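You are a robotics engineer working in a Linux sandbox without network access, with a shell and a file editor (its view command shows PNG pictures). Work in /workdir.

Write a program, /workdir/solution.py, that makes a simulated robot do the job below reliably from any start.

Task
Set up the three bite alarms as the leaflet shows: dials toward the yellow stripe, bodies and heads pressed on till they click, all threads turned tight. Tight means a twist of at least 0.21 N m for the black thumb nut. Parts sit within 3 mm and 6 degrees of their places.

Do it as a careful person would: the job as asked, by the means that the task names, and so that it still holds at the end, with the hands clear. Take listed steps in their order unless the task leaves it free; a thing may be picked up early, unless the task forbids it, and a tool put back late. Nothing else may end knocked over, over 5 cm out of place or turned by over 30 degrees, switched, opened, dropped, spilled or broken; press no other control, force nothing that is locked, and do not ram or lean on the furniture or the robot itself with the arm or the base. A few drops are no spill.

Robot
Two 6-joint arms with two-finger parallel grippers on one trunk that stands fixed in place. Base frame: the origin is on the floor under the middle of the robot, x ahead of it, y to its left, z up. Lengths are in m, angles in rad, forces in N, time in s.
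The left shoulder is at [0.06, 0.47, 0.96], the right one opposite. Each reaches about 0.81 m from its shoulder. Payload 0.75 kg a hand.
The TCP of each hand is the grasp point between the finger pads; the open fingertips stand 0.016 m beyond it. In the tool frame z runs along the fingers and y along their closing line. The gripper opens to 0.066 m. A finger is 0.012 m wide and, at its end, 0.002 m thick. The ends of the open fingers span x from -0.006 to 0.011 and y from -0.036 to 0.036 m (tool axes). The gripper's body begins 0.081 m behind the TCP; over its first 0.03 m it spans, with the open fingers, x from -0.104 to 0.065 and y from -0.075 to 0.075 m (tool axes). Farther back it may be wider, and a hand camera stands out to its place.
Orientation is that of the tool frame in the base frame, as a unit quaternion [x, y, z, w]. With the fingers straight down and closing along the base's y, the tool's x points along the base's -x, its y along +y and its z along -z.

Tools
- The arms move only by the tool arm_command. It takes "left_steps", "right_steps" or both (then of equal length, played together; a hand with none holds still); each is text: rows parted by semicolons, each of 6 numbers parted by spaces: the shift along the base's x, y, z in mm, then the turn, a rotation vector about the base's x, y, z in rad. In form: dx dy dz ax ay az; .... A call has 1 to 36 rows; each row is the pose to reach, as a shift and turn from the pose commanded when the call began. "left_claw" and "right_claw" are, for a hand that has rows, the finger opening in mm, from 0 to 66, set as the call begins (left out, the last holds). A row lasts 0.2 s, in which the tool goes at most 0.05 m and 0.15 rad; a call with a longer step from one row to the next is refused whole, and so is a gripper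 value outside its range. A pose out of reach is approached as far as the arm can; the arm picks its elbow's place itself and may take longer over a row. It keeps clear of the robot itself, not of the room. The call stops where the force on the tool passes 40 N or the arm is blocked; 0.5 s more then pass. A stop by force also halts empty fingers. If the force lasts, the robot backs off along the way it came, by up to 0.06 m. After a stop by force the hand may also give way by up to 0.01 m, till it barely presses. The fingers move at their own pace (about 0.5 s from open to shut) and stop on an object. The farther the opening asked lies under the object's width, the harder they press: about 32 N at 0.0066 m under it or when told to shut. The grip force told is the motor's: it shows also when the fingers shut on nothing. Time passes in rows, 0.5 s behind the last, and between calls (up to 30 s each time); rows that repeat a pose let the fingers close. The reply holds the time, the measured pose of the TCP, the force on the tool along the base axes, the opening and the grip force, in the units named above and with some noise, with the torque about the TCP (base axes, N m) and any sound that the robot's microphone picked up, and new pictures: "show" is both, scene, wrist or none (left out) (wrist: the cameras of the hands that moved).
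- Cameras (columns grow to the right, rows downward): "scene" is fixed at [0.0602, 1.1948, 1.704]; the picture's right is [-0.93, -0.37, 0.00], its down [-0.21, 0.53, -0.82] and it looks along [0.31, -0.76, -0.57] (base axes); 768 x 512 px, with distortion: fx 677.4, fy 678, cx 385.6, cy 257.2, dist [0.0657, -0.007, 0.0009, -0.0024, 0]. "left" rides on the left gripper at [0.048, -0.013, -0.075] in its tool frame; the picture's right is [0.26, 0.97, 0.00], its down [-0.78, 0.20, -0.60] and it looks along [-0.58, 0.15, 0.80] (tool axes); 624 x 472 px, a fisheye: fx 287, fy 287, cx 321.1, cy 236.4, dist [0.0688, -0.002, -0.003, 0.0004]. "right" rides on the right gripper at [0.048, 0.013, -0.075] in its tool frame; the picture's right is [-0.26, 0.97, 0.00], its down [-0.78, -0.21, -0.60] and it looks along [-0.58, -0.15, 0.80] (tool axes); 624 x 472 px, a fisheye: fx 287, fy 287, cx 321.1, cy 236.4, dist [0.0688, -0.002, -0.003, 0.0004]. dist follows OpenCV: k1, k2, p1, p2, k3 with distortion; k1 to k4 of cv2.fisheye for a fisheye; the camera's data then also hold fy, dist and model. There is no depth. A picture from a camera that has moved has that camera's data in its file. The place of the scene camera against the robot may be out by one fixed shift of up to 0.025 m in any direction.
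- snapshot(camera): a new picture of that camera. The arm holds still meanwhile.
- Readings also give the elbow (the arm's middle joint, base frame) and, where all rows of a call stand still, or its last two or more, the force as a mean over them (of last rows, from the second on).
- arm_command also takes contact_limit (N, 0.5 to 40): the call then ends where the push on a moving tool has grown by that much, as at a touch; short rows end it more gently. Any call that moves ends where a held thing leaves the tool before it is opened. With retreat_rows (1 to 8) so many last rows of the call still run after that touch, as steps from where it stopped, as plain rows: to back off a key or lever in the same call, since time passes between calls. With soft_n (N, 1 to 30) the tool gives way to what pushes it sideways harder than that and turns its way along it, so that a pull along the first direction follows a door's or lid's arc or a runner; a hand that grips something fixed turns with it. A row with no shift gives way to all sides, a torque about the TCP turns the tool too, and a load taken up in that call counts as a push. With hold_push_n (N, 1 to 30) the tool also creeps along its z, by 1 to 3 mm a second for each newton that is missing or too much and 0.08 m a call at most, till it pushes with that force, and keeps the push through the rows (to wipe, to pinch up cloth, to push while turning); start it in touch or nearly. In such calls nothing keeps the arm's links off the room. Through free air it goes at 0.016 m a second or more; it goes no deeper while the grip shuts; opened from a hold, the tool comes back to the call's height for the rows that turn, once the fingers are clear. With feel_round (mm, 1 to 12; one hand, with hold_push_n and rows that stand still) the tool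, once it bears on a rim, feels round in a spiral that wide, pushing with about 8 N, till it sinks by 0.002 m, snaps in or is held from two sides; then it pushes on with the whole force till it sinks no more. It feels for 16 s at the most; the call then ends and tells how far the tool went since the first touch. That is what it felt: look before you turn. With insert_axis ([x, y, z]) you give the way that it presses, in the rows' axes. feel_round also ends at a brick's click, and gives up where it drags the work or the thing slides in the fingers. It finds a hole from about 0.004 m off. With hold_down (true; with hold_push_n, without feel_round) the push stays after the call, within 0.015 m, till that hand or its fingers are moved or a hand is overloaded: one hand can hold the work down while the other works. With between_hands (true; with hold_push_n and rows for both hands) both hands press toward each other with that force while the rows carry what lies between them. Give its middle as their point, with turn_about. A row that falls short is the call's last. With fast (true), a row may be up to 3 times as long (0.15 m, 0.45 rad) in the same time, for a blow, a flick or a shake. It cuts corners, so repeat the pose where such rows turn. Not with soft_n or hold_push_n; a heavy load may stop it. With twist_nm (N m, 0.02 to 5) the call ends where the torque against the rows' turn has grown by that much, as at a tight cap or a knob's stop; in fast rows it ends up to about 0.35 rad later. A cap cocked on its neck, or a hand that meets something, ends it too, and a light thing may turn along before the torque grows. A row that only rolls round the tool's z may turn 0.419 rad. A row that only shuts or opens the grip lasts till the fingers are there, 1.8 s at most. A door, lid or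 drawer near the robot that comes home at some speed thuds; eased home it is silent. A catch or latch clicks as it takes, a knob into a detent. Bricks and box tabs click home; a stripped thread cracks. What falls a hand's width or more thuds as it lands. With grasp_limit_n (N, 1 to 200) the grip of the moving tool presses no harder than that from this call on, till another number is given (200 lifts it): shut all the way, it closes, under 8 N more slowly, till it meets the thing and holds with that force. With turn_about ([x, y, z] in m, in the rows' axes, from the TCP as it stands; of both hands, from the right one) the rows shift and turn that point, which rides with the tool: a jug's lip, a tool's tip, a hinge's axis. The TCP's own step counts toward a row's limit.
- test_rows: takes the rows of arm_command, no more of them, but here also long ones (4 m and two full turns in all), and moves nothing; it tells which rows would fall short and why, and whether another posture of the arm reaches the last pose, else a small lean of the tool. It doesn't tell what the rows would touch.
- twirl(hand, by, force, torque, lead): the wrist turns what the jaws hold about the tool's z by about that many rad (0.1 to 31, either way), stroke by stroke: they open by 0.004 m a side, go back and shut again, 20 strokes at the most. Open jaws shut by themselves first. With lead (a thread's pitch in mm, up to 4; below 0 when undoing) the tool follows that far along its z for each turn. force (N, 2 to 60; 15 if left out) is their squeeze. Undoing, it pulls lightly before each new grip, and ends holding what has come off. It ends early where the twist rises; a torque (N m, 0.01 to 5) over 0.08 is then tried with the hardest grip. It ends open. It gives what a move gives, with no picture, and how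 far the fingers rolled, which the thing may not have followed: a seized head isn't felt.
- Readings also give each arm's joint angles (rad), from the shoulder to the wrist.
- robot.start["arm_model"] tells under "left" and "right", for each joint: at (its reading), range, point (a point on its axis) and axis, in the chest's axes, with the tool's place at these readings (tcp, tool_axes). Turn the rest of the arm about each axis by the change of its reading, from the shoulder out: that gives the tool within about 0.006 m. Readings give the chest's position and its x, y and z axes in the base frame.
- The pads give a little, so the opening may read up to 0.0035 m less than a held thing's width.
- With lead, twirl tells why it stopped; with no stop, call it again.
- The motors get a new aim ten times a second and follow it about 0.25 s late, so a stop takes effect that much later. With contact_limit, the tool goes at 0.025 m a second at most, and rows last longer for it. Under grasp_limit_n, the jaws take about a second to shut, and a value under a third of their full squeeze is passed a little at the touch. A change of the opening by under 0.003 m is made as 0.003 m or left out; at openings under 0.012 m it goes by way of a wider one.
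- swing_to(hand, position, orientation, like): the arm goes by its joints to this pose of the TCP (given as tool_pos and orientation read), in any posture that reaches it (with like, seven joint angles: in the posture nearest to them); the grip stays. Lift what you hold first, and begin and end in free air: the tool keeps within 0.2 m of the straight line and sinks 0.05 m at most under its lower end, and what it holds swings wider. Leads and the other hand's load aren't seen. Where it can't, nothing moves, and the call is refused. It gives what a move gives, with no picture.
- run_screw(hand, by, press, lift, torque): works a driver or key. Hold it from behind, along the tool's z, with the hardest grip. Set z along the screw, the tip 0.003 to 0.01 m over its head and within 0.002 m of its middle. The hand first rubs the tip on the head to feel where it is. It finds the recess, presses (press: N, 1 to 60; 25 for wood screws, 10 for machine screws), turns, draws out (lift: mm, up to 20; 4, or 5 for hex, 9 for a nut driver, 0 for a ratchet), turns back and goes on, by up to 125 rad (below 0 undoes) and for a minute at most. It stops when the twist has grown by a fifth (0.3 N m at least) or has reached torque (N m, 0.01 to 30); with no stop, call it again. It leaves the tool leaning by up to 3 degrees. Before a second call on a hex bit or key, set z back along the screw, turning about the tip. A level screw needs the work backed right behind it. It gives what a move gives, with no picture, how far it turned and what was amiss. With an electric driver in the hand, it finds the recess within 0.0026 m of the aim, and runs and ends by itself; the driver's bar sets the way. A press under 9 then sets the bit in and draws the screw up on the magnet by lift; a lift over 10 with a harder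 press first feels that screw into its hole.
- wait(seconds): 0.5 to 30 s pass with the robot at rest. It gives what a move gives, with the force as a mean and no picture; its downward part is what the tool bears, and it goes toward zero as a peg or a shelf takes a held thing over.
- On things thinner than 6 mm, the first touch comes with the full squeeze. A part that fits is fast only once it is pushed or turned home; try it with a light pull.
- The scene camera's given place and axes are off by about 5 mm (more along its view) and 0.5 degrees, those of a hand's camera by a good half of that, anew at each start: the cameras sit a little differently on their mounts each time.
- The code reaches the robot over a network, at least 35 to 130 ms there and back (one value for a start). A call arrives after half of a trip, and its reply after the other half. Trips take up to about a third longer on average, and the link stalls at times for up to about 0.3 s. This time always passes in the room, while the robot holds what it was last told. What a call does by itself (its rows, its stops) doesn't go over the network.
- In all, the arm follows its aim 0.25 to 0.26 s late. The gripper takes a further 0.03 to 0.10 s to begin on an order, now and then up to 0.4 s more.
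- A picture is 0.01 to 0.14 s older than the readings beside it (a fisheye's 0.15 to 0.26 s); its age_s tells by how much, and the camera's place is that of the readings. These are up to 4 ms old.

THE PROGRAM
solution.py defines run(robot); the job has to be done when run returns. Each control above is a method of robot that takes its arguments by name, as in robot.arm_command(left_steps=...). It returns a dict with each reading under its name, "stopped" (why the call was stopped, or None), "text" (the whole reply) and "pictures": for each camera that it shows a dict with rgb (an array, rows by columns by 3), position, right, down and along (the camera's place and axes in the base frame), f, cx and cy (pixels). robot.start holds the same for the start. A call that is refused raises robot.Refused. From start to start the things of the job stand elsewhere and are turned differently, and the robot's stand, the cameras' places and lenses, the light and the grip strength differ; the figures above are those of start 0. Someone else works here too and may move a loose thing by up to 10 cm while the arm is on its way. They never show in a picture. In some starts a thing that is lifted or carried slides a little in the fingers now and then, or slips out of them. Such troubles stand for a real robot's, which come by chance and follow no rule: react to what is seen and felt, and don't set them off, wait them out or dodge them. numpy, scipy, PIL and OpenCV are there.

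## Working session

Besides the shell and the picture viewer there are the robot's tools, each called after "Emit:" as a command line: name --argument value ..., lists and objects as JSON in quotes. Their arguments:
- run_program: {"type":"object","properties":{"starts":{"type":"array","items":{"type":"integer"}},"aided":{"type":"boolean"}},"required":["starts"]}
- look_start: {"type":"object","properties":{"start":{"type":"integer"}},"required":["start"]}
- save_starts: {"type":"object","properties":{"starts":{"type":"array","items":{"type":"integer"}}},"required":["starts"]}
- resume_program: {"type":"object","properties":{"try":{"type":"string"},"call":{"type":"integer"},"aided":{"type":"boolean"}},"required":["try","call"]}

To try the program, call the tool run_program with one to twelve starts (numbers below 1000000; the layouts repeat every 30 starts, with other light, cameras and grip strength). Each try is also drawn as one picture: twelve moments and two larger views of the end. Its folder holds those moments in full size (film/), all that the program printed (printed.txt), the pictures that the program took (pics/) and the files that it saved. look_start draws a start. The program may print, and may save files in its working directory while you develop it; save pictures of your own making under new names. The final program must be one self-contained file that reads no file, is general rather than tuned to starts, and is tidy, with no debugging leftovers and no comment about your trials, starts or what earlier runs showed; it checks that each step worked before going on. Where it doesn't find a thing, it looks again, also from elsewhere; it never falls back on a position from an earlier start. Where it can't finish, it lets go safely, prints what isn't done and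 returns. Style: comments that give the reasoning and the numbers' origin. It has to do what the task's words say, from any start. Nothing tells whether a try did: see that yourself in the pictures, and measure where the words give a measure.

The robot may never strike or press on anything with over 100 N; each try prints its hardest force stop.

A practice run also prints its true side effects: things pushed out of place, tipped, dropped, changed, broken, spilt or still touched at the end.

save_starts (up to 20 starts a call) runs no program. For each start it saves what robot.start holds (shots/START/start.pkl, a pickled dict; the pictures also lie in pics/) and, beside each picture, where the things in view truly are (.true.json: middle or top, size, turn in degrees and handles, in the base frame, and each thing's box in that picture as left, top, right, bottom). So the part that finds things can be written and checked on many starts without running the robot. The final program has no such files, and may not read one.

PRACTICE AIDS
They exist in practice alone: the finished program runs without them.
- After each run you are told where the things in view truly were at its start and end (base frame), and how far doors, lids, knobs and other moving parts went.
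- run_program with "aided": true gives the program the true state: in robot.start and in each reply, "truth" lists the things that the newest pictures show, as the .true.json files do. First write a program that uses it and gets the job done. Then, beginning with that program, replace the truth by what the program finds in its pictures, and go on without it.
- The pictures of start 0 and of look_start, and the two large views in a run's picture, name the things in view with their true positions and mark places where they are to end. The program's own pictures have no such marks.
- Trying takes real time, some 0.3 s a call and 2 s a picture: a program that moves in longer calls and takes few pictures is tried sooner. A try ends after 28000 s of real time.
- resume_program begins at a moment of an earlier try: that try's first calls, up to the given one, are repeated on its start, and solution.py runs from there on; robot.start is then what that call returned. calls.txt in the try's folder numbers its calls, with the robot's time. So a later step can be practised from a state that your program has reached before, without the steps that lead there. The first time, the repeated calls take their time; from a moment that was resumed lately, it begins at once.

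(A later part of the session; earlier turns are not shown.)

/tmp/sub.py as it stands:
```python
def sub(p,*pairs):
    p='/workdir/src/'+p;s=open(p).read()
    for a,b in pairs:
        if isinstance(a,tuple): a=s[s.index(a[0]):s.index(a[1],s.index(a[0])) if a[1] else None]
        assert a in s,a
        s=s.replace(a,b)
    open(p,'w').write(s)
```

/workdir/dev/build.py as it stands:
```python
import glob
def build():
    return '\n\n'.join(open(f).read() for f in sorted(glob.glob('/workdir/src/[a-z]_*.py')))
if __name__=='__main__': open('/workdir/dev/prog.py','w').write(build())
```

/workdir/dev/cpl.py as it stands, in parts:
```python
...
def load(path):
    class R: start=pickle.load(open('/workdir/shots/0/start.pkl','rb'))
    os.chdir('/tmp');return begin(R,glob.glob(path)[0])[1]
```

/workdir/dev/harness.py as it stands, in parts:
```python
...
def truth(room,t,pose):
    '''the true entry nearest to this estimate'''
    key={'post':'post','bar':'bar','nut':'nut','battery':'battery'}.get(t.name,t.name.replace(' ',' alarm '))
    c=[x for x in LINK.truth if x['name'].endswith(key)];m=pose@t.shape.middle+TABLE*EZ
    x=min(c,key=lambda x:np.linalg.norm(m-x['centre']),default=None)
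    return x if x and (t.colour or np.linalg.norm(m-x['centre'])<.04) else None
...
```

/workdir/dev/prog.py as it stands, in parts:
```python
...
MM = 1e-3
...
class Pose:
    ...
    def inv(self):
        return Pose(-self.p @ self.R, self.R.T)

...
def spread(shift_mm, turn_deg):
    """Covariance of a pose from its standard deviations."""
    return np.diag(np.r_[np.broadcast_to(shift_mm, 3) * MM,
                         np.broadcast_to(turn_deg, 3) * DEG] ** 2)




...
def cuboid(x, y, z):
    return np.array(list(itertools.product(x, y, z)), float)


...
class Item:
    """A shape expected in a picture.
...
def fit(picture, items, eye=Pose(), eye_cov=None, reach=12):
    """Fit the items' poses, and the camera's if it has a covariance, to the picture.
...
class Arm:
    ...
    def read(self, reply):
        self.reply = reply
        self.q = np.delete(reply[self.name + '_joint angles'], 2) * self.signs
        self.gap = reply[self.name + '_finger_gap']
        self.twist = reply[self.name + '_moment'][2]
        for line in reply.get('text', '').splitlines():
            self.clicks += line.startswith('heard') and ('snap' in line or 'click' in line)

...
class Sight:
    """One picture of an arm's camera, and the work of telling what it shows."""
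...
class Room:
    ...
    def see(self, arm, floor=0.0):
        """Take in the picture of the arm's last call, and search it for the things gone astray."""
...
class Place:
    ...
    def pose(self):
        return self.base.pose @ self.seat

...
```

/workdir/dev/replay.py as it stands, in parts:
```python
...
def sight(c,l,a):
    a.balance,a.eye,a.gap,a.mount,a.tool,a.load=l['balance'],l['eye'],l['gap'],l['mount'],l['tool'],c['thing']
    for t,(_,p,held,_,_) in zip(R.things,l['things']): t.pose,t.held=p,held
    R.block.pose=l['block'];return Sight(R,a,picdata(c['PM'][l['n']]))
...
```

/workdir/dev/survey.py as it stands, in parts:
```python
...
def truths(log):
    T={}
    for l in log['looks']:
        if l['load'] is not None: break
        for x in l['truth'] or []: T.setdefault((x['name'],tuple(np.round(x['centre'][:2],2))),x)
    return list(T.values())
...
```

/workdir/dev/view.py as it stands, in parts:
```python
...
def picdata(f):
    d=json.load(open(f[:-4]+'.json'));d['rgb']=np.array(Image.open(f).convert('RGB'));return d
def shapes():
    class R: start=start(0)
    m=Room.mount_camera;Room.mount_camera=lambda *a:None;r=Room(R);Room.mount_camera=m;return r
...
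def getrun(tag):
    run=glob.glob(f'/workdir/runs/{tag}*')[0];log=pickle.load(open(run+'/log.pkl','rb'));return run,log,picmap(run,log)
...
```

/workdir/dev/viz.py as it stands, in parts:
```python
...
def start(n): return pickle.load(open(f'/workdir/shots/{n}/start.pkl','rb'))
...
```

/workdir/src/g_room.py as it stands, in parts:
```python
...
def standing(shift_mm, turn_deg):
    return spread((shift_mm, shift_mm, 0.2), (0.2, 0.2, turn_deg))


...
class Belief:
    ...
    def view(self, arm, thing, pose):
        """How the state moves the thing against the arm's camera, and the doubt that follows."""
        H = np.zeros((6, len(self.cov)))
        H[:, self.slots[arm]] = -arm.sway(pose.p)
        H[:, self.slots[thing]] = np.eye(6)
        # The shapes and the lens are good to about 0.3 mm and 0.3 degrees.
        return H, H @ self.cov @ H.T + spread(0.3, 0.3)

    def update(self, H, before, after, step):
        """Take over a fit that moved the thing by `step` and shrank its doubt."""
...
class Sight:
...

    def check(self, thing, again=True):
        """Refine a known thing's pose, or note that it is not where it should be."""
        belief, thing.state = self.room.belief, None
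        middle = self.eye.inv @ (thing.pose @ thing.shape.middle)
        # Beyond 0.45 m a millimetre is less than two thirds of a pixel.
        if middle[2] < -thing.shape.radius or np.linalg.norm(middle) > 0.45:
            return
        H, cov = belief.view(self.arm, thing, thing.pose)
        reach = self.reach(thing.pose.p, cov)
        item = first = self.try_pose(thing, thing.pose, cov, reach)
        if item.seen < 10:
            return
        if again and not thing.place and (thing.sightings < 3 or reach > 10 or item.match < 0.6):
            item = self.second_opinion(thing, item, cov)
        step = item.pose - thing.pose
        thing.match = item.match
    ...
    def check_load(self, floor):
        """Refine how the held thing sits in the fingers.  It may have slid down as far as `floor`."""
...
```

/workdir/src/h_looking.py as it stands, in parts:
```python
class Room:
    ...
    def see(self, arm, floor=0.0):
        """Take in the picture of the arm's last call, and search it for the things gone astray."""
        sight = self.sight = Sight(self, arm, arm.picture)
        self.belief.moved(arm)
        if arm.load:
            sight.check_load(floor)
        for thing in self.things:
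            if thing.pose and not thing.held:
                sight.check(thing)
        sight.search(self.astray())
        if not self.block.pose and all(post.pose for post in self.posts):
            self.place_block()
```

```bash
cd /workdir; cat dev/replay.py dev/survey.py dev/t_survey.py | head -120; cat src/d_vision.py
```

```text
"""Replay the in-hand tracking of logged carries against the truth: replay.py KIND RUNS..."""
import sys,re;sys.path.insert(0,'/workdir/dev')
from view import *
import prog
np.set_printoptions(suppress=True,linewidth=200,precision=1)
R=shapes()
RISE={'post':.064,'bar':.014,'nut':.0085,'battery':.024,'body':.033,'head':.030}
def carries(tag):
    run,log,PM=getrun(tag);calls={c['n']:c for c in log['calls']};notes={}
    for line in open(run+'/notes.txt'):
        m=re.match(r'\s*(\d+)\s+(enter|seat|snap) (\[.*?\]).*TRUE \[(.*?)\] err \[(.*?)\] t(\d+)',line)
        if m: notes[int(m[1])]=(m[2],np.array(m[3][1:-1].split(),float),np.array(m[4].split(),float),np.array(m[5].split(),float),int(m[6]))
    prev=None;cur=None
    for l in log['looks']:
        if l['load'] is None:
            if cur: yield cur
            cur=None
        else:
            if cur is None:
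                arm=R.arms[l['arm']=='right'];arm.errors,arm.anchor=prev['errors'],prev['q'];arm.read(calls[prev['n']+1]['r'])
                g=arm.tool.inv@prev['things'][l['load']][1];t=R.things[l['load']]
                grasp=min(t.grasps,key=lambda x:np.linalg.norm((g@x.pose-Pose())*(1,1,1,.1,.1,.1)))
                slip=(g@grasp.pose)-Pose();cur=dict(tag=tag,thing=t,grip=(Pose()+slip*(1,0,1,0,1,0))@grasp.pose.inv,looks=[],PM=PM,grasp=grasp)
            cur['looks'].append((l,notes.get(l['n'])))
        prev=l
    if cur: yield cur
class A: pass
def sight(c,l,a):
    a.balance,a.eye,a.gap,a.mount,a.tool,a.load=l['balance'],l['eye'],l['gap'],l['mount'],l['tool'],c['thing']
    for t,(_,p,held,_,_) in zip(R.things,l['things']): t.pose,t.held=p,held
    R.block.pose=l['block'];return Sight(R,a,picdata(c['PM'][l['n']]))
def replay(c,first,touch,stop=True):
    a=A();a.grip,a.grip_cov=c['grip'],first();k=RISE[c['thing'].name.split()[-1]]*EZ;seated=False
    for l,n in c['looks']:
        if seated and stop and not(n and n[0]!='enter'): return
        if n: a.grip_cov=a.grip_cov+touch();seated|=n[0]!='enter'
        sight(c,l,a).check_load(False)
        if n:
            old,new=l['tool']@l['grip'],l['tool']@a.grip
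            err=n[3]+(new@k-old@k)*1000;lean=n[1][3:]+np.degrees((new-old)[3:])
            ahead=unit(l['tool'].R[:,2]*(1,1,0));F=np.array([ahead,np.cross(EZ,ahead),EZ])
            yield l['n'],n[0],n[2],F@err,F@lean,n[4],c['thing'].match
"""Replay the logged looks up to the first grip; compare the finds with the truth.  survey.py [-v] RUN..."""
import sys,time;sys.path.insert(0,'/workdir/dev')
from view import *
import prog
np.set_printoptions(suppress=True,linewidth=200,precision=1)
def truths(log):
    T={}
    for l in log['looks']:
        if l['load'] is not None: break
        for x in l['truth'] or []: T.setdefault((x['name'],tuple(np.round(x['centre'][:2],2))),x)
    return list(T.values())
def survey(tag,verbose=False,keep=None):
    run,log,PM=getrun(tag);calls={c['n']:c for c in log['calls']};R=shapes();seen=set();t0=time.time()
    for l in log['looks']:
        if l['load'] is not None: break
        a=R.arms[l['arm']=='right']
        if a not in seen: a.mount,a.balance=l['mount'],l['balance'];seen.add(a)
        a.read(calls[l['n']]['r']);a.picture=picdata(PM[l['n']]);R.see(a)
        if verbose: print(' ',l['n'],l['arm'][0],' '.join('%s%s%.0f'%(t.name[0]+t.name.split()[-1][:3],t.state[0],t.match*100) for t in R.things if t.state and t.pose))
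        if keep is not None: keep[l['n']]=dict(l,eye=a.eye,block=R.block.pose,things=[(t.name,t.pose,t.held,t.state,t.match) for t in R.things])
    T=truths(log)+[dict(name='plate',centre=[.59,.05 if R.plate.pose.p[1]<.075 else .1,0],yaw=-90)];out=[];used=set()
    for t in R.things:
        if not t.pose: out.append('NO '+t.name);continue
        key=t.name.replace(' ',' alarm ');c=[x for x in T if x['name'].endswith(key)]
        if not c: continue
        x=min(c,key=lambda x:np.linalg.norm(t.pose.p[:2]-x['centre'][:2]));d=(t.pose.p[:2]-x['centre'][:2])*1000
        dy=wrap(t.pose.yaw-(x['yaw']+90)*DEG,t.period)/DEG
        if id(x) in used: out.append('DUP')
        used.add(id(x))
        if np.linalg.norm(d)>8 or abs(dy)>5 or t.doubted or t is R.plate: out.append('%s%s %s %.0f'%('?'*int(t.doubted),t.name,d.round(),dy))
    print(tag,'%d looks %.0fs'%(l['n'],time.time()-t0),' | '.join(out))
if __name__=='__main__':
    for tag in sys.argv[1:]:
        if tag!='-v': survey(tag,'-v' in sys.argv)
exec(open('/workdir/dev/ld.py').read());exec(open('/workdir/dev/replay.py').read())
import sys
ims=[]
for n in map(int,sys.argv[1:]):
    room=Room(Fake(start(n)));T=truth(n)
    for f in sorted(glob.glob(f'runs/007_start{n}/pics/*t.png'))[2:]:
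        arm=feed(room,f);t0=time.time()
        s=room.see(arm,[t for t in room.things if not t.pose or t.state=="missed"])
        print(f[-13:-4],'%.1fs'%(time.time()-t0),' '.join('%s:%s%.0f'%(t.name[0]+t.name.split()[-1][:3],t.state[0],t.match*100) for t in room.things if t.pose and t.state))
        ims.append(show(s,s=.8))
    for t in room.things:
        if not t.pose: print('MISSING',t.name);continue
        c=[x for x in T if all(w in x['name'] for w in t.name.split())]
        if not c: print(t.name,t.pose.p*1000,'%.1f'%(t.pose.yaw/DEG),end='; ');continue
        x=min(c,key=lambda x:np.linalg.norm(x['centre'][:2]-t.pose.p[:2]))
        print(t.name,((t.pose.p[:2]-x['centre'][:2])*1000).round(),'%.0f'%(wrap(t.pose.yaw-(x['yaw']+90)*DEG,t.period)/DEG),end='; ')
    print()
sheet(ims[:12],4)
# ---------------------------------------------------------------------------
# Seeing: fit the edges of known shapes to a picture
# ---------------------------------------------------------------------------

WOOD = np.array([180., 142., 97.])   # pictures are balanced so that the table reads this


def ramp(value, low, high):
    return np.clip((value - low) / (high - low), 0, 1)


def likeness(rgb):
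    """How much each balanced colour looks like each of PAINTS (0 to 1, last axis).

    With u = log(r/g) and v = log(b/g), wood lies near (0.2, -0.4), red (1.3, -0.4), green
    (-0.6, -0.8), blue (-0.4, 0.5), orange (0.45, -1.4) and yellow (0.1, -1.0).
    """
    r, g, b = np.moveaxis(rgb + 4, -1, 0)
    u, v = np.log(r / g), np.log(b / g)
    red = ramp(u, 0.48, 0.75) * ramp(v, -0.95, -0.7)
    green = ramp(u, 0.05, -0.2) * ramp(v, -0.1, -0.3)
    blue = ramp(v - u, 0.0, 0.3) * ramp(v, -0.05, 0.15)
    # Glare pales the stripe to the wood's v, but it stays less red.
    yellow = ramp(v + 1.6 * u, -0.22, -0.4) * ramp(u, -0.2, -0.08) * ramp(u, 0.38, 0.3)
    orange = ramp(v, -0.6, -0.85) * ramp(u, 0.12, 0.25) * ramp(u, 0.85, 0.7)
    # Black faces mirror the table a little, so the darkest ones may be brownish.
    top = np.maximum(np.maximum(r, g), b)
    grey = (np.minimum(np.minimum(r, g), b) + 10) / (top + 10)
    black = np.maximum(ramp(top, 105, 65) * ramp(grey, 0.46, 0.62),
                       ramp(top, 75, 55) * ramp(grey, 0.39, 0.48))
    # At a grazing angle they turn as light as mid grey under the sky, or dark brown over the table.
    dull = np.maximum(ramp(top, 165, 130) * ramp(grey, 0.66, 0.76), ramp(top, 120, 90) * ramp(grey, 0.39, 0.48))
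    plain = 1 - np.max([red, green, blue, yellow], 0)
    return np.stack([np.ones_like(r), plain, dull, black, red, green, blue, yellow, orange], -1)


class Picture:
    """A hand camera's picture and its fisheye lens (cv2.fisheye's model)."""

    def __init__(self, data, balance):
        self.rgb = cv2.GaussianBlur(data['rgb'].astype(np.float32), (0, 0), 0.6) * balance
        self.focal = np.array([data['f'], data['fy']])
        self.centre = np.array([data['cx'], data['cy']])
        self.bend = np.r_[np.array(data['dist'])[::-1], 1.0]

    def project(self, points):
        across = np.hypot(points[:, 0], points[:, 1]) + 1e-12
        angle = np.arctan2(across, points[:, 2])
        scale = angle * np.polyval(self.bend, angle ** 2) / across
        return points[:, :2] * scale[:, None] * self.focal + self.centre

    def rays(self, pixels):
        flat = (pixels - self.centre) / self.focal
        angle = radius = np.linalg.norm(flat, axis=1)
        for _ in range(8):
            angle = radius / np.polyval(self.bend, angle ** 2)
        return np.c_[unit(flat) * np.sin(angle)[:, None], np.cos(angle)]

    def shows(self, pixels, margin=4):
        """Inside the frame and inside the lens's circle (1.13 focal lengths wide)."""
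        size = np.array(self.rgb.shape[1::-1])
        return (((pixels > margin) & (pixels < size - 1 - margin)).all(-1)
                & (np.linalg.norm((pixels - self.centre) / self.focal, axis=-1) < 1.12))

    def at(self, pixels):
        grid = pixels.astype(np.float32)
        return cv2.remap(self.rgb, grid[..., 0], grid[..., 1], cv2.INTER_LINEAR,
                         borderMode=cv2.BORDER_REPLICATE)


class Item:
    """A shape expected in a picture.

    Its pose is in the room's frame, or in the camera's if it rides with the
    hand.  With a covariance the pose is fitted, else it is taken as it is.
    After the fit, `seen` tells how many edge samples should show, `match`
    which part of them does, and `rungs` that part of the level edges alone.
    """

    def __init__(self, shape, pose, cov=None, rides=False, measured=True):
        self.shape, self.pose, self.cov = shape, pose, cov
        self.rides, self.measured = rides, measured
        self.seen = self.match = self.rungs = 0.0

    def in_camera(self, eye):
        return self.pose if self.rides else eye.inv @ self.pose


class Edges:
    """The samples of one item that should show, and the picture's edges near them."""

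    def __init__(self, picture, item, eye, items, reach):
        shape, pose = item.shape, item.in_camera(eye)
        view = unit(pose.inv.p - shape.points)
        first, second = (view * shape.first).sum(1), (view * shape.second).sum(1)
        keep = (np.maximum(first, second) > 0) & ~shape.outline_only
        keep |= shape.outline_only & (first * second < 0)
        keep &= picture.shows(picture.project(pose @ shape.points))
        for other in items:
            into_other = other.in_camera(eye).inv
            keep[keep] = ~other.shape.hides(into_other.p, (into_other @ pose) @ shape.points[keep])
        self.count = keep.sum()
        if not self.count:
            return
        first, second = first[keep], second[keep]
        self.points = pose @ shape.contour(view)[keep]
        self.pixels = picture.project(self.points)
        self.slope = np.stack([picture.project(self.points + 1e-5 * e) - self.pixels
                               for e in np.eye(3)], -1) / 1e-5
        along = np.einsum('nij,nj->ni', self.slope, shape.along[keep] @ pose.R.T)
        # Samples closer than 3 px in the picture tell the same thing twice.
        self.weight = shape.weight[keep] * np.minimum(1, np.linalg.norm(along, axis=1) / 3)
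        # Of a face seen nearly edge-on, the far border shows and the near one hardly does.
        inward = np.minimum(first, second)
        self.weight *= np.where(inward > 0, ramp(inward, 0.05, 0.2), 1)
        along = unit(along)
        self.normal = along[:, ::-1] * [1, -1]
        into = np.einsum('nij,nj->ni', self.slope, shape.into[keep] @ pose.R.T)
        self.normal *= np.where((self.normal * into).sum(1) > 0, -1, 1)[:, None]
        # The normal now leads from the first face to the second, or to what lies beyond.
        paints = shape.paints[keep]
        inner = np.where(first > 0, paints[:, 0], paints[:, 1])
        outline = inward <= 0
        # An edge between two faces of one paint may well not show, nor one of a face seen
        # edge-on.  Where they show they help the fit, but they do not count toward the match.
        self.telling = ((outline | (paints[:, 0] != paints[:, 1]))
                        * np.where(shape.outline_only[keep], 1, ramp(np.maximum(first, second), 0.1, 0.3)))
        self.rung = self.telling * (shape.along[keep, 2] == 0)
        self.search(picture, along, inner, paints[:, 1], outline, reach)

    def search(self, picture, along, inner, outer, outline, reach):
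        """Score every half pixel across each sample as the place of its edge."""
        steps = np.arange(-reach - 3.5, reach + 3.6, 0.5)
        line = self.pixels[:, None] + steps[:, None] * self.normal[:, None]
        colours = np.mean([picture.at(line + side * along[:, None]) for side in (-1.2, 0, 1.2)], 0)
        change = np.linalg.norm(colours[:, 2:] - colours[:, :-2], axis=-1)
        like = likeness(colours)
        inside, beyond = (like[np.arange(self.count), :, paint] for paint in (inner, outer))
        # Colour blurs more than brightness, so each side is tried both 2 and 3.5 px off the edge.
        ends = 1 - 0.7 * np.minimum(inside[:, 11:-3], inside[:, 14:]) * (inner > 2)[:, None]
        fits = (np.maximum(inside[:, :-14], inside[:, 3:-11])
                * np.where(outline[:, None], ends, np.maximum(beyond[:, 11:-3], beyond[:, 14:])))
        left, mid, right = change[:, 5:-7], change[:, 6:-6], change[:, 7:-5]
        contrast = mid / (colours[:, 7:-7].mean(-1) + 30)
        # Wood grain and sensor noise stay under a contrast of about 0.05 a pixel.
        score = contrast ** 2 / (contrast ** 2 + 0.06 ** 2) * (0.05 + 0.95 * fits)
        self.peak = score * ((mid >= left) & (mid > right))
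        self.steps = steps[7:-7]
        self.offsets = self.steps + 0.5 * np.clip(
            (left - right) / (2 * np.minimum(left - 2 * mid + right, -1e-6)), -1, 1)

    def best_shift(self, reach):
        """The shift of the whole item in the picture that most edges agree with."""
        span = np.arange(-reach, reach + 0.1)
        shifts = np.stack(np.meshgrid(span, span), -1).reshape(-1, 2)
        shifts = shifts[np.linalg.norm(shifts, axis=1) <= reach]
        broad = cv2.GaussianBlur(cv2.dilate(self.peak.astype(np.float32), np.ones((1, 3))), (9, 1), 2)
        cells = np.rint((self.normal @ shifts.T - self.steps[0]) * 2).astype(int)
        votes = self.weight @ np.take_along_axis(broad, cells, 1)
        return shifts[np.argmax(votes * (1 - 0.2 * (shifts ** 2).sum(1) / reach ** 2))]

    def nearest(self, expected, width):
        """Offset and trust of the likeliest edge about `width` px from the expected offset."""
        worth = self.peak * np.exp(-0.5 * ((self.offsets - expected[:, None]) / width) ** 2)
        pick = np.arange(self.count), worth.argmax(1)
        return self.offsets[pick], worth[pick]

    def jacobian(self, frame, origin):
        """Offsets' change with a shift and turn about `origin`, given in `frame`'s axes."""
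        pull = np.einsum('ni,nij->nj', self.normal, self.slope)
        return np.c_[pull @ frame, np.cross(self.points - origin, pull) @ frame]


def fit(picture, items, eye=Pose(), eye_cov=None, reach=12):
    """Fit the items' poses, and the camera's if it has a covariance, to the picture.

    The first pass looks `reach` px around, the later ones ever more narrowly.
    Returns the camera's pose and covariance; the items are changed in place.
    """
    camera = Item(None, eye, eye_cov)
    free = [item for item in [camera] + items if item.cov is not None]
    slots = {item: slice(6 * i, 6 * i + 6) for i, item in enumerate(free)}
    priors = [item.pose for item in free]
    prior = np.zeros((6 * len(free),) * 2)
    for item in free:
        prior[slots[item], slots[item]] = np.linalg.inv(item.cov)
    for span, widths in ((reach, (3, 3, 2.5, 2)), (5, (2.5, 2, 1.5)), (4, (1.5, 1.2, 1, 1))):
        found = []
        for item in items:
            edges = Edges(picture, item, camera.pose, items, span) if item.measured else None
            item.seen = item.match = 0.0
            if edges and edges.count:
                J = np.zeros((edges.count, len(prior)))
                frame = np.eye(3) if item.rides else camera.pose.R.T
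                if item in slots:
                    J[:, slots[item]] = edges.jacobian(frame, item.in_camera(camera.pose).p)
                if camera in slots and not item.rides:
                    J[:, slots[camera]] = -edges.jacobian(frame, 0)
                shift = edges.best_shift(span) if span > 5 else np.zeros(2)
                found.append([item, edges, J, edges.normal @ shift])
        drift = np.ravel([item.pose - pose for item, pose in zip(free, priors)])
        for width in widths:
            information, pull = prior.copy(), -prior @ drift
            for item, edges, J, expected in found:
                offsets, worth = edges.nearest(expected, width)
                # One sample counts as good to 1 px: errors along an edge go together.
                weight = worth * edges.weight
                information += J.T @ (J * weight[:, None])
                pull += J.T @ (weight * offsets)
                item.seen = edges.weight @ edges.telling
                item.match = weight @ edges.telling / (item.seen + 1e-6)
                item.rungs = (weight @ edges.rung) / (edges.weight @ edges.rung + 1)
            step = np.linalg.solve(information, pull)
            for entry in found:
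                entry[3] = entry[2] @ step
        for item in free:
            item.pose = item.pose + step[slots[item]]
    cov = np.linalg.inv(information)
    for item in free:
        item.cov = cov[slots[item], slots[item]]
    return camera.pose, camera.cov
```

```bash
cd /workdir; sed -i 's/    for name,p,\*_ in l\[.things.\]:/&\n        if p is None: continue/' /tmp/reg.py; python /tmp/reg.py 2>&1| sed 's/  */ /g' | tail -n +17
```

```text
021_start16 L [-1. 2.] R [ 2. -0.] plate [1. 1.] moved 0 | eL [-7 13 -5 46 8 -5 -2 -5 -4 -1 -2 7 1 0 0] eR [ 4 6 -6 5 -30 5 -2 -1 8 -4 -2 2 1 0 -1]
021_start17 L [3. 6.] R [3. 4.] plate [2. 5.] moved 0 | eL [ 10 9 -3 -10 -25 26 4 -1 3 -2 1 4 -2 0 -1] eR [-27 8 5 101 6 -27 0 2 5 3 -1 7 -3 -1 -1]
021_start18 L [1. 5.] R [4. 4.] plate [2. 4.] moved 0 | eL [ -6 8 0 29 -29 9 0 -2 2 -3 2 6 2 1 0] eR [ -3 0 -2 17 -10 23 2 0 -2 0 1 -2 -1 1 -1]
021_start19 L [-5. -1.] R [-3. -2.] plate [-4. -1.] moved 0 | eL [-24 5 5 70 6 -6 8 -1 -1 -3 -4 5 1 -2 0] eR [ 7 1 -3 -22 -2 0 -1 1 0 -3 -1 0 2 -1 -1]
026_start20 L [8. 5.] R [8. 2.] plate [7. 3.] moved 0 | eL [ 16 17 -13 -34 -22 24 0 -2 5 0 3 6 -1 3 -1] eR [ 4 7 -6 -11 -23 -34 0 -1 2 0 1 1 0 1 -1]
026_start21 L [7. 0.] R [ 4. -1.] plate [ 5. -1.] moved 1 | eL [ 18 5 -11 -71 -28 -40 4 -2 3 -1 2 3 0 3 0] eR [-20 -2 0 43 3 -22 1 0 0 0 0 1 -1 0 -1]
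026_start22 L [5. 1.] R [ 2. -2.] plate [ 4. -2.] moved 0 | eL [ 7 6 -8 -44 -14 -34 -2 -1 3 0 2 4 0 2 0] eR [ 3 7 -8 -23 -5 1 0 0 5 -1 1 1 1 0 -1]
026_start23 L [3. 6.] R [4. 5.] plate [3. 5.] moved 0 | eL [ 11 10 -7 -11 -24 23 4 -1 2 -2 3 5 2 2 0] eR [-10 -2 6 45 -6 -22 1 -1 1 3 0 0 -1 0 0]
026_start24 L [5. 4.] R [4. 2.] plate [4. 2.] moved 0 | eL [ 13 5 -2 -8 -39 39 6 -2 2 -3 3 3 0 2 0] eR [ 11 2 1 -47 3 38 4 0 -4 2 3 0 -1 2 0]
026_start25 L [ 4. -1.] R [ 3. -3.] plate [ 4. -2.] moved 0 | eL [ -6 12 -4 2 1 -36 4 0 2 1 0 5 -2 0 -2] eR [ 2 2 -1 -25 -7 32 3 -1 -3 -2 1 1 -1 0 -1]
026_start26 L [0. 5.] R [-3. 3.] plate [-3. 3.] moved 0 | eL [-14 8 7 55 -46 -24 10 -2 -7 -4 1 9 1 1 2] eR [ 2 8 -5 -2 19 -84 -3 1 6 0 2 2 1 1 -1]
026_start27 L [ 6. 11.] R [ 8. -9.] plate [ 9. 10.] moved 3 | eL [ -2 5 -1 34 -41 9 6 -3 2 -4 2 4 0 1 0] eR [ 14 -4 -9 -49 -40 -68 -3 1 2 -1 -3 -1 2 -2 -1]
026_start28 L [3. 5.] R [1. 3.] plate [2. 3.] moved 0 | eL [-10 10 -4 31 -31 -25 7 -1 0 -4 2 4 0 1 0] eR [ -8 0 -2 29 7 -17 2 1 -2 0 1 0 -1 1 -1]
026_start29 L [6. 1.] R [ 5. -0.] plate [ 6. -0.] moved 0 | eL [ 10 15 -5 -28 -12 -4 4 -1 -1 1 2 7 -1 1 -1] eR [ -3 -4 -5 0 -19 26 -2 -1 0 0 1 -3 0 0 0]
028_start27 L [ 6. 12.] R [ 9. -12.] plate [ 9. 11.] moved 3 | eL [ -2 3 0 33 -39 9 6 -2 2 -4 2 3 0 1 0] eR [ 7 0 -11 -52 -41 -70 3 1 -2 -2 -4 -1 2 -2 0]
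028_start57 L [8. 4.] R [8. 1.] plate [8. 3.] moved 0 | eL [ -4 7 -3 31 -41 15 6 -3 0 -4 2 4 0 1 0] eR [ 24 -11 -22 -58 -8 -49 11 6 1 -1 2 -9 -2 1 1]
028_start87 L [ 9. 13.] R [ 10. -17.] plate [12. 13.] moved 3 | eL [ -3 9 -3 31 -39 11 9 -3 1 -3 2 4 0 1 0] eR [ 5 -2 -13 -50 -37 -71 -1 0 -2 -3 -5 -2 2 -3 1]
```

```bash
cd /workdir; export OMP_NUM_THREADS=1; python dev/survey.py -v 028_start27; python dev/view.py 028_start27 3 4 7 8 9 10
```

```text
  3 l pplas89 bbars75 gbods77 gheas81 nnuts93
  4 l bbars76 gbods74 bbods78 gheas89 nnuts96
  5 l pplas94 bbars84 rbods62 gbods86 bbods82 rheas85 gheas82
  6 l rbods88 bbods86 rheas88 gheas91
  7 l pplas82 rbods89 bbods75 rheas81 bheas89
  9 r pplas53 bbars69 bbodm6 bbats54 bbats54 nnuts91 nnuts88
  10 r bbars65 nnuts88 nnuts89
  11 r bbars69 pposs70 pposs74 bbatm42 bbats51 nnuts92
  12 r bbats66 nnuts83
  13 r pposs87 pposs79 bbats55 bbats56
  14 r pposs88 pposs77 bbats62 bbats62
  15 r pposs91 pposs67 bbats59 bbats63
028_start27 17 looks 15s plate [12. 17.] 1 | bar [ 12. -24.] -0 | red body [ 7. 17.] 1 | green body [ 6. 14.] 0 | ?blue body [10. 17.] 1 | red head [ 4. 18.] 1 | green head [ 7. 16.] 1 | blue head [ 7. 18.] 0 | post [ 10. -27.] 0 | post [ 11. -28.] -3 | battery [ 10. -25.] -0 | battery [ 10. -27.] -0 | battery [ 11. -28.] 0 | nut [ 10. -26.] -2 | nut [ 10. -23.] 0
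```

View /tmp/a.png

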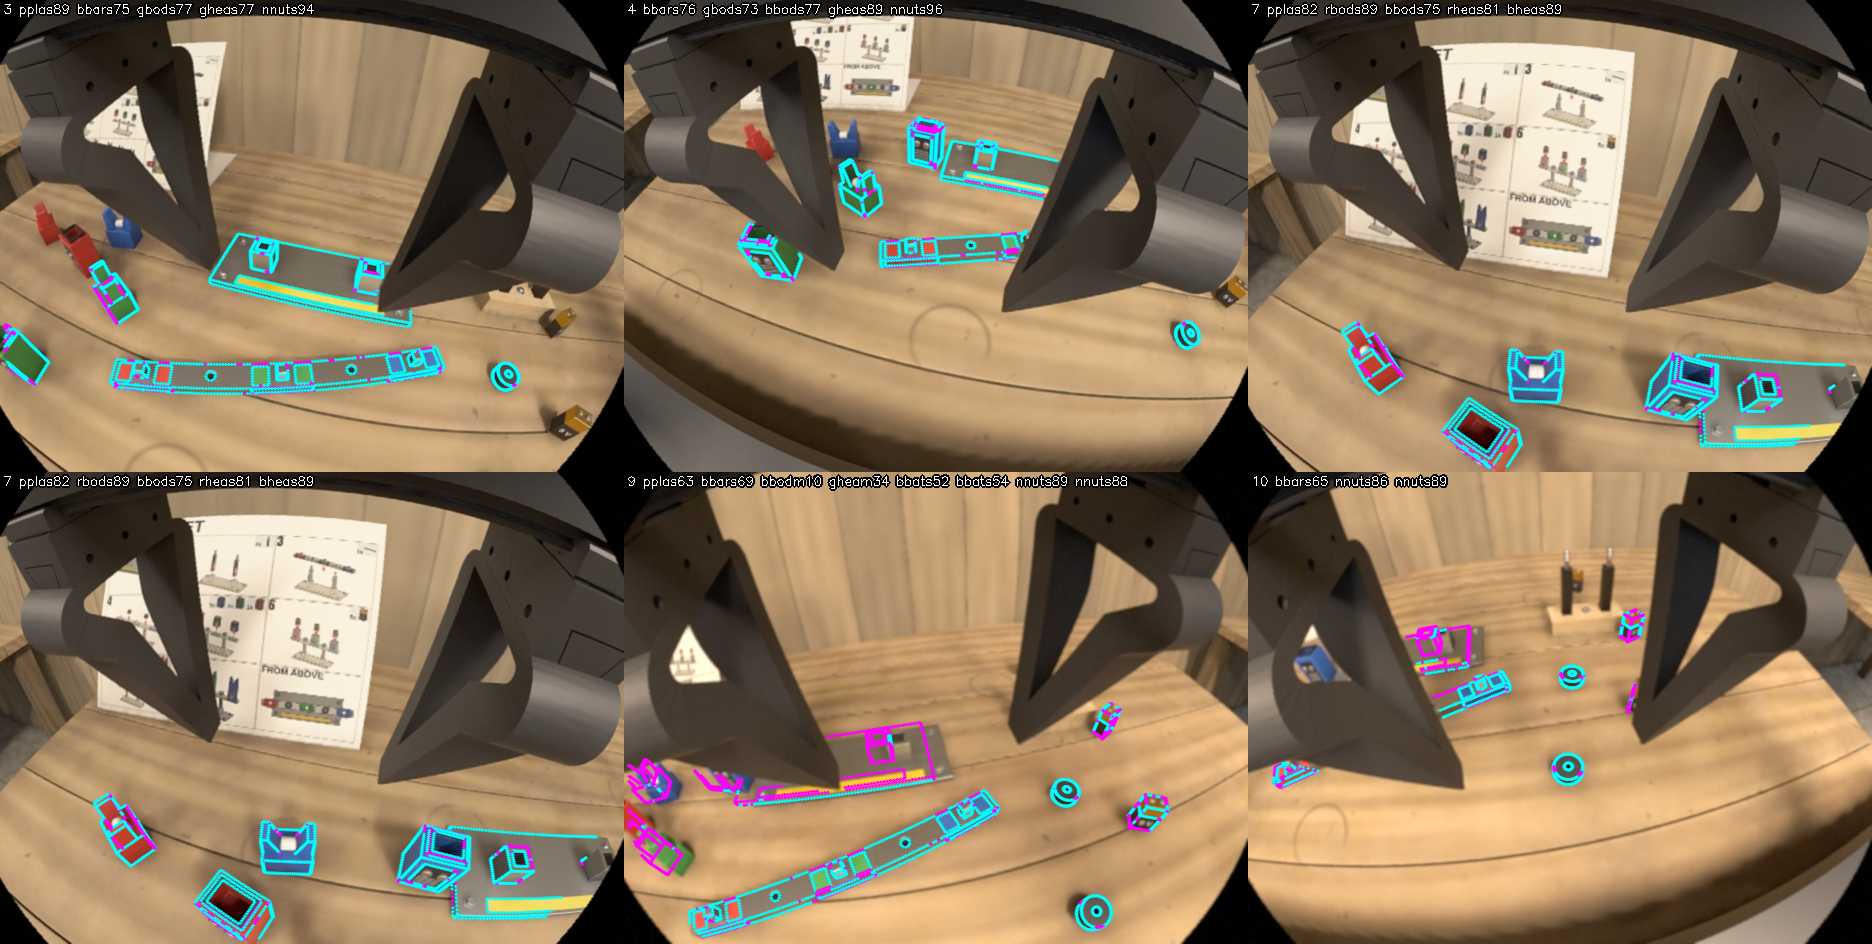

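```bash
cd /workdir; ls shots | tr '\n' ' '; python - <<'E'
import pickle,numpy as np
for n in (0,5,10,13,27):
    try: s=pickle.load(open(f'shots/{n}/start.pkl','rb'))
    except Exception as e: print(n,e);continue
    print(n,s['chest position'],s['chest axes'],np.array(s['arm_model']['left']['point'][1]),np.array(s['arm_model']['right']['point'][1]))
E
grep -h "enter\|seat\|snap" runs/02[016]_*/notes.txt | grep -o "base [a-zA-Z]*" | sort | uniq -c; grep "base missed" runs/02[016]_*/notes.txt | cut -c6-175 | head -50; grep -n "MOVED plate\|MOVED bar" runs/02[016]_*/notes.txt | cut -c6-130
```

```text
0 1 10 11 12 13 14 15 16 17 18 19 2 20 21 22 23 24 25 26 27 28 29 3 4 5 6 7 8 9 0 [0.0, -0.0, 0.9602] [[1.0, 0.0, 0.0], [0.0, 1.0, 0.0], [0.0, 0.0, 1.0]] [0.06 0.47 0.  ] [ 0.06 -0.47  0.  ]
5 [-0.0001, 0.0, 0.9599] [[1.0, -0.0004, 0.0], [0.0004, 1.0, 0.0], [0.0, 0.0, 1.0]] [0.06 0.47 0.  ] [ 0.06 -0.47  0.  ]
10 [0.0, 0.0001, 0.96] [[1.0, -0.0004, 0.0], [0.0004, 1.0, 0.0], [0.0, 0.0, 1.0]] [0.06 0.47 0.  ] [ 0.06 -0.47  0.  ]
13 [0.0, -0.0001, 0.9599] [[1.0, -0.0004, 0.0], [0.0004, 1.0, 0.0], [0.0, 0.0, 1.0]] [0.06 0.47 0.  ] [ 0.06 -0.47  0.  ]
27 [-0.0001, 0.0001, 0.96] [[1.0, -0.0004, 0.0], [0.0004, 1.0, 0.0], [0.0, 0.0, 1.0]] [0.06 0.47 0.  ] [ 0.06 -0.47  0.  ]
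     48 base None
      1 base missed
   1072 base seen
026_start24/notes.txt:353   enter peck [0.1 0.  3.3 0.2 0.2 0.3] F [-6.4  7.8  4.6] m0.85 base missed 0.15 TRUE [-1.  0.  3.] err [ 1. -0.  0.] t0
020_start5/notes.txt:5:  9   MOVED bar [458.6  67.5   0.2] [-1.6 14.1 -0.2 -0.1 -0.   0. ] 0.70
020_start5/notes.txt:16: 14   MOVED bar [455.7  79.8   0. ] [  0.9 -15.9  -0.1   0.1   0.2   0.1] 0.83
021_start10/notes.txt:2:  4   MOVED plate [569.8  68.4  -0.1] [13.9 17.   0.   0.   0.4 -3.1] 0.82
021_start10/notes.txt:5:  5   MOVED plate [583.8  85.4  -0. ] [ -1.  -20.8  -0.   -0.2   0.2  -1.7] 0.82
021_start19/notes.txt:131:331   MOVED plate [587.9  49.1  -0. ] [  0.1 -20.5  -0.   -0.1  -0.1  -0.1] 0.65
021_start19/notes.txt:133:334   MOVED plate [587.9  28.5  -0.1] [ 1.1 21.2 -0.  -0.   0.   0.3] 0.78
026_start21/notes.txt:27: 55   MOVED plate [594.5  48.1   0.4] [ 3.4 23.  -0.4  0.1 -0.3  0.6] 0.73
026_start21/notes.txt:30: 59   MOVED plate [597.9  71.1  -0. ] [ -3.1 -22.9   0.2  -0.    0.2  -0.1] 0.75
026_start25/notes.txt:197:444   MOVED plate [592.7  49.1   0.3] [-1.4 29.8 -0.3 -0.1 -0.2  1.3] 0.64
026_start25/notes.txt:201:445   MOVED plate [591.3  78.9  -0. ] [  1.  -28.9  -0.1  -0.2  -0.2  -1.1] 0.78
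026_start27/notes.txt:2:  9   MOVED bar [448.2  60.3   0.3] [ -3.6 -17.5  -0.2  -0.    0.    0.1] 0.69
026_start27/notes.txt:7: 15   MOVED bar [446.2  45.    0.1] [ 3.7 18.1 -0.   0.1  0.   0.2] 0.84
026_start28/notes.txt:4: 16   MOVED plate [591.8  53.    0.1] [  0.2 -14.7  -0.1   0.   -0.3  -0.4] 0.62
026_start28/notes.txt:9: 24   MOVED plate [593.1  38.4  -0. ] [-0.3 18.1 -0.   0.1 -0.1  0.3] 0.85
026_start29/notes.txt:166:403   MOVED plate [594.1  38.1  -0. ] [ 1.  12.1 -0.  -0.   0.   0.1] 0.90
```

```bash
cd /workdir; cp -r src /tmp/src_before_orient; export OMP_NUM_THREADS=1; cat > dev/survey2.py <<'E'
"""Replay the survey's looks; print the left/right registration against the truth.  survey2.py [-v] RUN..."""
import sys,time;sys.path.insert(0,'/workdir/dev')
from survey import *
def survey2(tag,verbose=False):
    run,log,PM=getrun(tag);calls={c['n']:c for c in log['calls']};R=shapes();seen=set();t0=time.time();moved=[];ori=[]
    if hasattr(Sight,'orient'):
        g=survey2.__dict__.setdefault('g',Sight.orient)
        def o(s,*a,**k):
            e=s.eye;t=time.time();g(s,*a,**k)
            if time.time()-t>.3: ori.append('%d:%s %.0fs'%(l['n'],((s.eye-e)*np.r_[[1000]*3,[57.3]*3]).round().astype(int),time.time()-t))
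        Sight.orient=o
    for l in log['looks']:
        if l['load'] is not None: break
        a=R.arms[l['arm']=='right']
        if a not in seen: a.mount,a.balance=l['mount'],l['balance'];seen.add(a)
        before={t:t.pose for t in R.things}
        a.read(calls[l['n']]['r']);a.picture=picdata(PM[l['n']]);R.see(a)
        moved+=['%d:%s'%(l['n'],t.name) for t,p in before.items() if p and t.pose and np.linalg.norm(t.pose.p-p.p)>.012]
        if verbose: print(' ',l['n'],l['arm'][0],' '.join('%s%s%.0f'%(t.name[0]+t.name.split()[-1][:3],t.state[0],t.match*100) for t in R.things if t.state and t.pose))
    T=truths(log)+[dict(name='plate',centre=[.59,.05 if R.plate.pose.p[1]<.075 else .1,0],yaw=-90)];D=[];out=[]
    for t in R.things:
        if not t.pose: out.append('NO '+t.name);continue
        key=t.name.replace(' ',' alarm ');c=[x for x in T if x['name'].endswith(key)]
        if not c: continue
        x=min(c,key=lambda x:np.linalg.norm(t.pose.p[:2]-x['centre'][:2]));D.append((t,np.array(x['centre'][:2]),(t.pose.p[:2]-x['centre'][:2])*1000))
    # residuals after the best rigid motion
    A=np.vstack([[[1,0,-c[1]],[0,1,c[0]]] for _,c,_ in D]);b=np.ravel([d for *_,d in D]);r=(b-A@np.linalg.lstsq(A,b,rcond=None)[0]).reshape(-1,2);n=np.linalg.norm(r,axis=1)
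    print(tag,'%.0fs rms %.1f max %.1f (%s)'%(time.time()-t0,np.sqrt((n**2).mean()),n.max(),D[n.argmax()][0].name),'moved',moved,*out,'|',*ori,flush=True)
if __name__=='__main__':
    for tag in sys.argv[1:]:
        if tag!='-v': survey2(tag,'-v' in sys.argv)
E
cat > /tmp/surv.sh <<'E'
cd /workdir; export OMP_NUM_THREADS=1
A=$(for i in 0 1 2 3 4 5 6 7 8 9; do echo 020_start$i; done; for i in 10 11 12 13 14 15 16; do echo 021_start$i; done)
B=$(for i in 17 18 19; do echo 021_start$i; done; for i in 20 21 22 23 24 25 26 27 28 29; do echo 026_start$i; done; echo 028_start27 028_start57 028_start87)
python dev/survey2.py $A > /tmp/sA.txt 2>&1 & python dev/survey2.py $B > /tmp/sB.txt 2>&1; wait; cat /tmp/sA.txt /tmp/sB.txt | sed 's/  */ /g' | cut -c1-220
E
bash /tmp/surv.sh | tee /tmp/surv_before.txt
```

```text
020_start0 15s rms 1.8 max 3.2 (red head) moved [] |
020_start1 14s rms 1.3 max 2.7 (red head) moved [] |
020_start2 14s rms 1.2 max 2.2 (red head) moved [] |
020_start3 24s rms 2.3 max 6.1 (battery) moved [] |
020_start4 12s rms 1.3 max 3.0 (red head) moved [] |
020_start5 16s rms 1.5 max 2.5 (battery) moved [] |
020_start6 17s rms 1.8 max 3.6 (battery) moved [] |
020_start7 12s rms 1.4 max 2.8 (green body) moved [] |
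020_start8 13s rms 1.1 max 2.1 (green body) moved [] |
020_start9 16s rms 1.1 max 2.0 (red head) moved [] |
021_start10 20s rms 1.6 max 3.3 (red head) moved ['4:red body', '4:blue head', '5:blue head'] |
021_start11 14s rms 1.4 max 2.6 (green body) moved ['4:red body'] |
021_start12 12s rms 1.4 max 2.5 (red head) moved [] |
021_start13 13s rms 1.1 max 1.7 (green body) moved ['4:red body', '4:green head'] |
021_start14 14s rms 0.9 max 1.9 (green body) moved [] |
021_start15 16s rms 1.3 max 2.9 (green body) moved ['17:green head'] |
021_start16 17s rms 1.4 max 3.0 (green body) moved [] |
021_start17 14s rms 1.6 max 3.0 (red head) moved [] |
021_start18 15s rms 1.0 max 2.4 (red body) moved [] |
021_start19 14s rms 1.0 max 2.1 (green body) moved [] |
026_start20 12s rms 1.7 max 3.7 (green body) moved [] |
026_start21 14s rms 1.9 max 4.2 (green body) moved [] |
026_start22 18s rms 1.8 max 2.7 (battery) moved [] |
026_start23 12s rms 1.2 max 2.6 (red head) moved [] |
026_start24 14s rms 0.9 max 1.4 (green body) moved [] |
026_start25 12s rms 1.5 max 3.4 (red head) moved [] |
026_start26 15s rms 1.5 max 3.3 (red head) moved [] |
026_start27 17s rms 12.1 max 13.3 (post) moved ['9:bar', '9:nut', '9:nut', '15:bar'] |
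026_start28 14s rms 4.5 max 16.2 (plate) moved ['16:plate'] |
026_start29 15s rms 1.1 max 3.1 (green body) moved [] |
028_start27 14s rms 21.4 max 24.5 (red head) moved ['9:bar', '9:nut', '9:nut'] |
028_start57 14s rms 2.2 max 3.8 (green head) moved ['9:bar'] |
028_start87 16s rms 21.6 max 25.5 (red head) moved ['9:bar', '9:nut', '9:nut'] |
```

```bash
cd /workdir; export OMP_NUM_THREADS=1; PYTHONPATH=/tmp python - <<'E'
from sub import sub
sub('g_room.py',
('''    def check(self, thing, again=True):
        """Refine a known thing's pose, or note that it is not where it should be."""
        belief, thing.state = self.room.belief, None
        middle = self.eye.inv @ (thing.pose @ thing.shape.middle)
        # Beyond 0.45 m a millimetre is less than two thirds of a pixel.
        if middle[2] < -thing.shape.radius or np.linalg.norm(middle) > 0.45:
            return
''','''    def near(self, thing):
        middle = self.eye.inv @ (thing.pose @ thing.shape.middle)
        # Beyond 0.45 m a millimetre is less than two thirds of a pixel.
        return middle[2] > -thing.shape.radius and np.linalg.norm(middle) < 0.45

    def orient(self):
        """While the camera's place is in doubt, one thing alone may fit at a wrong place: fit all at once."""
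        belief = self.room.belief
        things = [thing for thing in self.room.things
                  if thing.pose and not thing.held and not thing.doubted and self.near(thing)]
        views = [(thing, *belief.view(self.arm, thing, thing.pose)) for thing in things]
        if len(views) < 2:
            return
        thing, H, cov = min(views, key=lambda view: np.trace(view[2][:3, :3]))
        self.doubt = np.sqrt(np.linalg.eigvalsh(cov[:3, :3])[-1])
        if self.doubt < 0.005:
            return

        def fitted(shift):
            items = [Item(other.shape, other.pose, standing(1.5, 1.5)) for other in things]
            eye, _ = fit(self.picture, items + self.hand, self.eye + shift, spread(8, 2))
            return sum(item.seen * (item.match - 0.3) for item in items), eye

        shifts = cuboid(*[(-36, -18, 0, 18, 36)] * 2, [0]) * MM
        _, eye = max(map(fitted, shifts), key=lambda fitting: fitting[0])
        after = np.linalg.inv(np.linalg.inv(cov) + np.linalg.inv(spread(2, 1)))
        belief.update(H, cov, after, self.eye @ eye.inv @ thing.pose - thing.pose)
        self.eye = self.arm.eye

    def check(self, thing, again=True):
        """Refine a known thing's pose, or note that it is not where it should be."""
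        belief, thing.state = self.room.belief, None
        if not self.near(thing):
            return
'''))
sub('h_looking.py',('''        if arm.load:
            sight.check_load(floor)
''','''        if arm.load:
            sight.check_load(floor)
        sight.orient()
'''))
E
python dev/build.py; sed -i "s/if time.time()-t>.3: ori.append('%d:%s %.0fs'%(l\['n'\],/ori.append('%d:%.1f'%(l['n'],getattr(s,'doubt',0)*1000))\n            if time.time()-t>.3: ori.append('%d:%s %.0fs'%(l['n'],/" dev/survey2.py; python dev/survey2.py -v 028_start27 028_start87 021_start10 026_start28
```

```text
  3 l pplas89 bbars75 gbods77 gheas81 nnuts93
  4 l bbars76 gbods74 bbods78 gheas89 nnuts96
  5 l pplas94 bbars84 rbods62 gbods86 bbods82 rheas85 gheas82
  6 l rbods88 bbods86 rheas88 gheas91
  7 l pplas82 rbods89 bbods75 rheas81 bheas89
  9 r pplas82 bbars69 bbods54 gheas70 bbats57 bbats53 nnuts86 nnuts87
  10 r bbars65 nnuts86 nnuts88
  11 r pplas88 bbars69 pposs75 pposs71 bbats49 bbats52 nnuts90
  12 r bbats65 nnuts84
  13 r pposs80 pposs89 bbats56 bbats56
  14 r pplas74 pposs77 pposs88 bbats63 bbats62
  15 r pposs65 pposs90 bbats58 bbats63
028_start27 18s rms 1.4 max 2.5 (post) moved [] | 3:0.0 4:6.9 4:[-1  1  2 -1  0 -1] 1s 5:2.9 6:3.0 7:2.3 9:19.1 9:[ 1 17  0  0 -3  3] 3s 10:4.3 11:2.8 12:3.1 13:2.4 14:1.8 15:1.2
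  3 l pplas85 bbars71 gheas78 nnuts84
  4 l bbars71 gbods67 bbods75 gheas85 nnuts88
  5 l pplas89 bbars78 rbods60 gbods72 bbods74 rheas83 gheas82
  6 l rbods83 bbods85 rheas84 gheas88
  7 l pplas76 rbods85 bbods71 rheas74 bheas85
  9 r pplas85 bbars72 bbods71 gheas75 bbats61 bbats62 nnuts90 nnuts85
  10 r bbars70 nnuts90 nnuts92
  11 r pplas92 bbars68 pposs79 pposs76 bbats62 bbats59 nnuts92
  12 r bbats66 nnuts87
  13 r pposs92 pposs78 bbats63 bbats62
  14 r pplas80 pposs85 pposs82 bbats69 bbats64
  15 r pposs92 pposs71 bbats69 bbats62
  16 r pposs94 pposs69 bbats73 bbats65
028_start87 17s rms 1.6 max 3.3 (post) moved [] | 3:0.0 4:7.7 4:[ 0 -1  2  0  0  0] 1s 5:3.0 6:3.0 7:2.2 9:19.1 9:[-2 15  1 -1 -3  3] 3s 10:4.3 11:2.8 12:3.1 13:2.4 14:1.8 15:1.2 16:0.7
  3 l pplas67 bbars67 rbods72 bbods67 bheas74
  4 l bbars63 rbods74 bbods58 nnuts93
  5 l pplas68 bbars58 rbods77 gbods61 bbods86 gheas81 bheas82
  6 l rbodm34 gbods47 rheas82 bheas74
  7 l pplas77 rheas76 gheas82
  9 r pplas88 bbars73 bbodm34 pposs76 bbats65 bbats71 nnuts90 nnuts95
  10 r bbars67 bbods80 bbats55 nnuts96 nnuts95
  11 r pplas89 bbars72 pposs81 pposs80 bbats58 bbats70 nnuts89
  12 r bbats72 bbats62 bbats58
  13 r pposs92 pposs96 bbats68
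  15 l pplas57 rheas85 gheas88
  16 l pplas73 rheas91 gheas85
  17 l rheas88 gheas84
021_start10 23s rms 1.4 max 3.0 (red head) moved ['4:red body', '4:blue body', '4:blue head'] | 3:0.0 4:6.9 4:[-4  3 -3  0 -1 -4] 2s 5:3.4 6:3.1 7:2.4 9:18.2 9:[-1  5  0  1 -1 -1] 2s 10:4.6 11:2.8 12:3.1 13:2.5 15:3.8 16:1.2 17:0.6
  3 l pplas87 bbars74 rbods72 gbods64 bbods64 bbats60 nnuts92 nnuts90
  4 l bbars79 rbods84 bbods74
  5 l pplas92 bbars82 rbods88 gbods74 bbods67 rheas92 gheas84 bheas90
  6 l rbods72 gbods67 bbods78 rheas81 gheas89 bheas92
  7 l pplas79 rheas85 gheas89 bheas79
  9 r pplas83 bbars71 bbods73 bbats58 bbats60 nnuts90
  10 r bbars73 pposs76 bbats56 bbats54 nnuts89 nnuts88
  11 r pplas87 bbars71 pposs81 pposs77 bbats70 bbats59 nnuts89 nnuts89
  12 r bbats54 bbats71 bbats60 nnuts88 nnuts88
  13 r pposs91 pposs95 bbats89 bbats67 nnuts71 nnuts87
  15 l pplas86 bbods85 rheas91 gheas88 bheas81
  16 l pplas57 bbods90 gheas84 bheas84
026_start28 16s rms 1.3 max 2.7 (red head) moved [] | 3:0.0 4:6.3 4:[ 0 -1  3  0  0  0] 1s 5:2.9 6:3.0 7:2.2 9:20.2 9:[0 0 0 0 1 0] 3s 10:4.3 11:2.7 12:3.2 13:2.3 15:2.0 16:0.9
```

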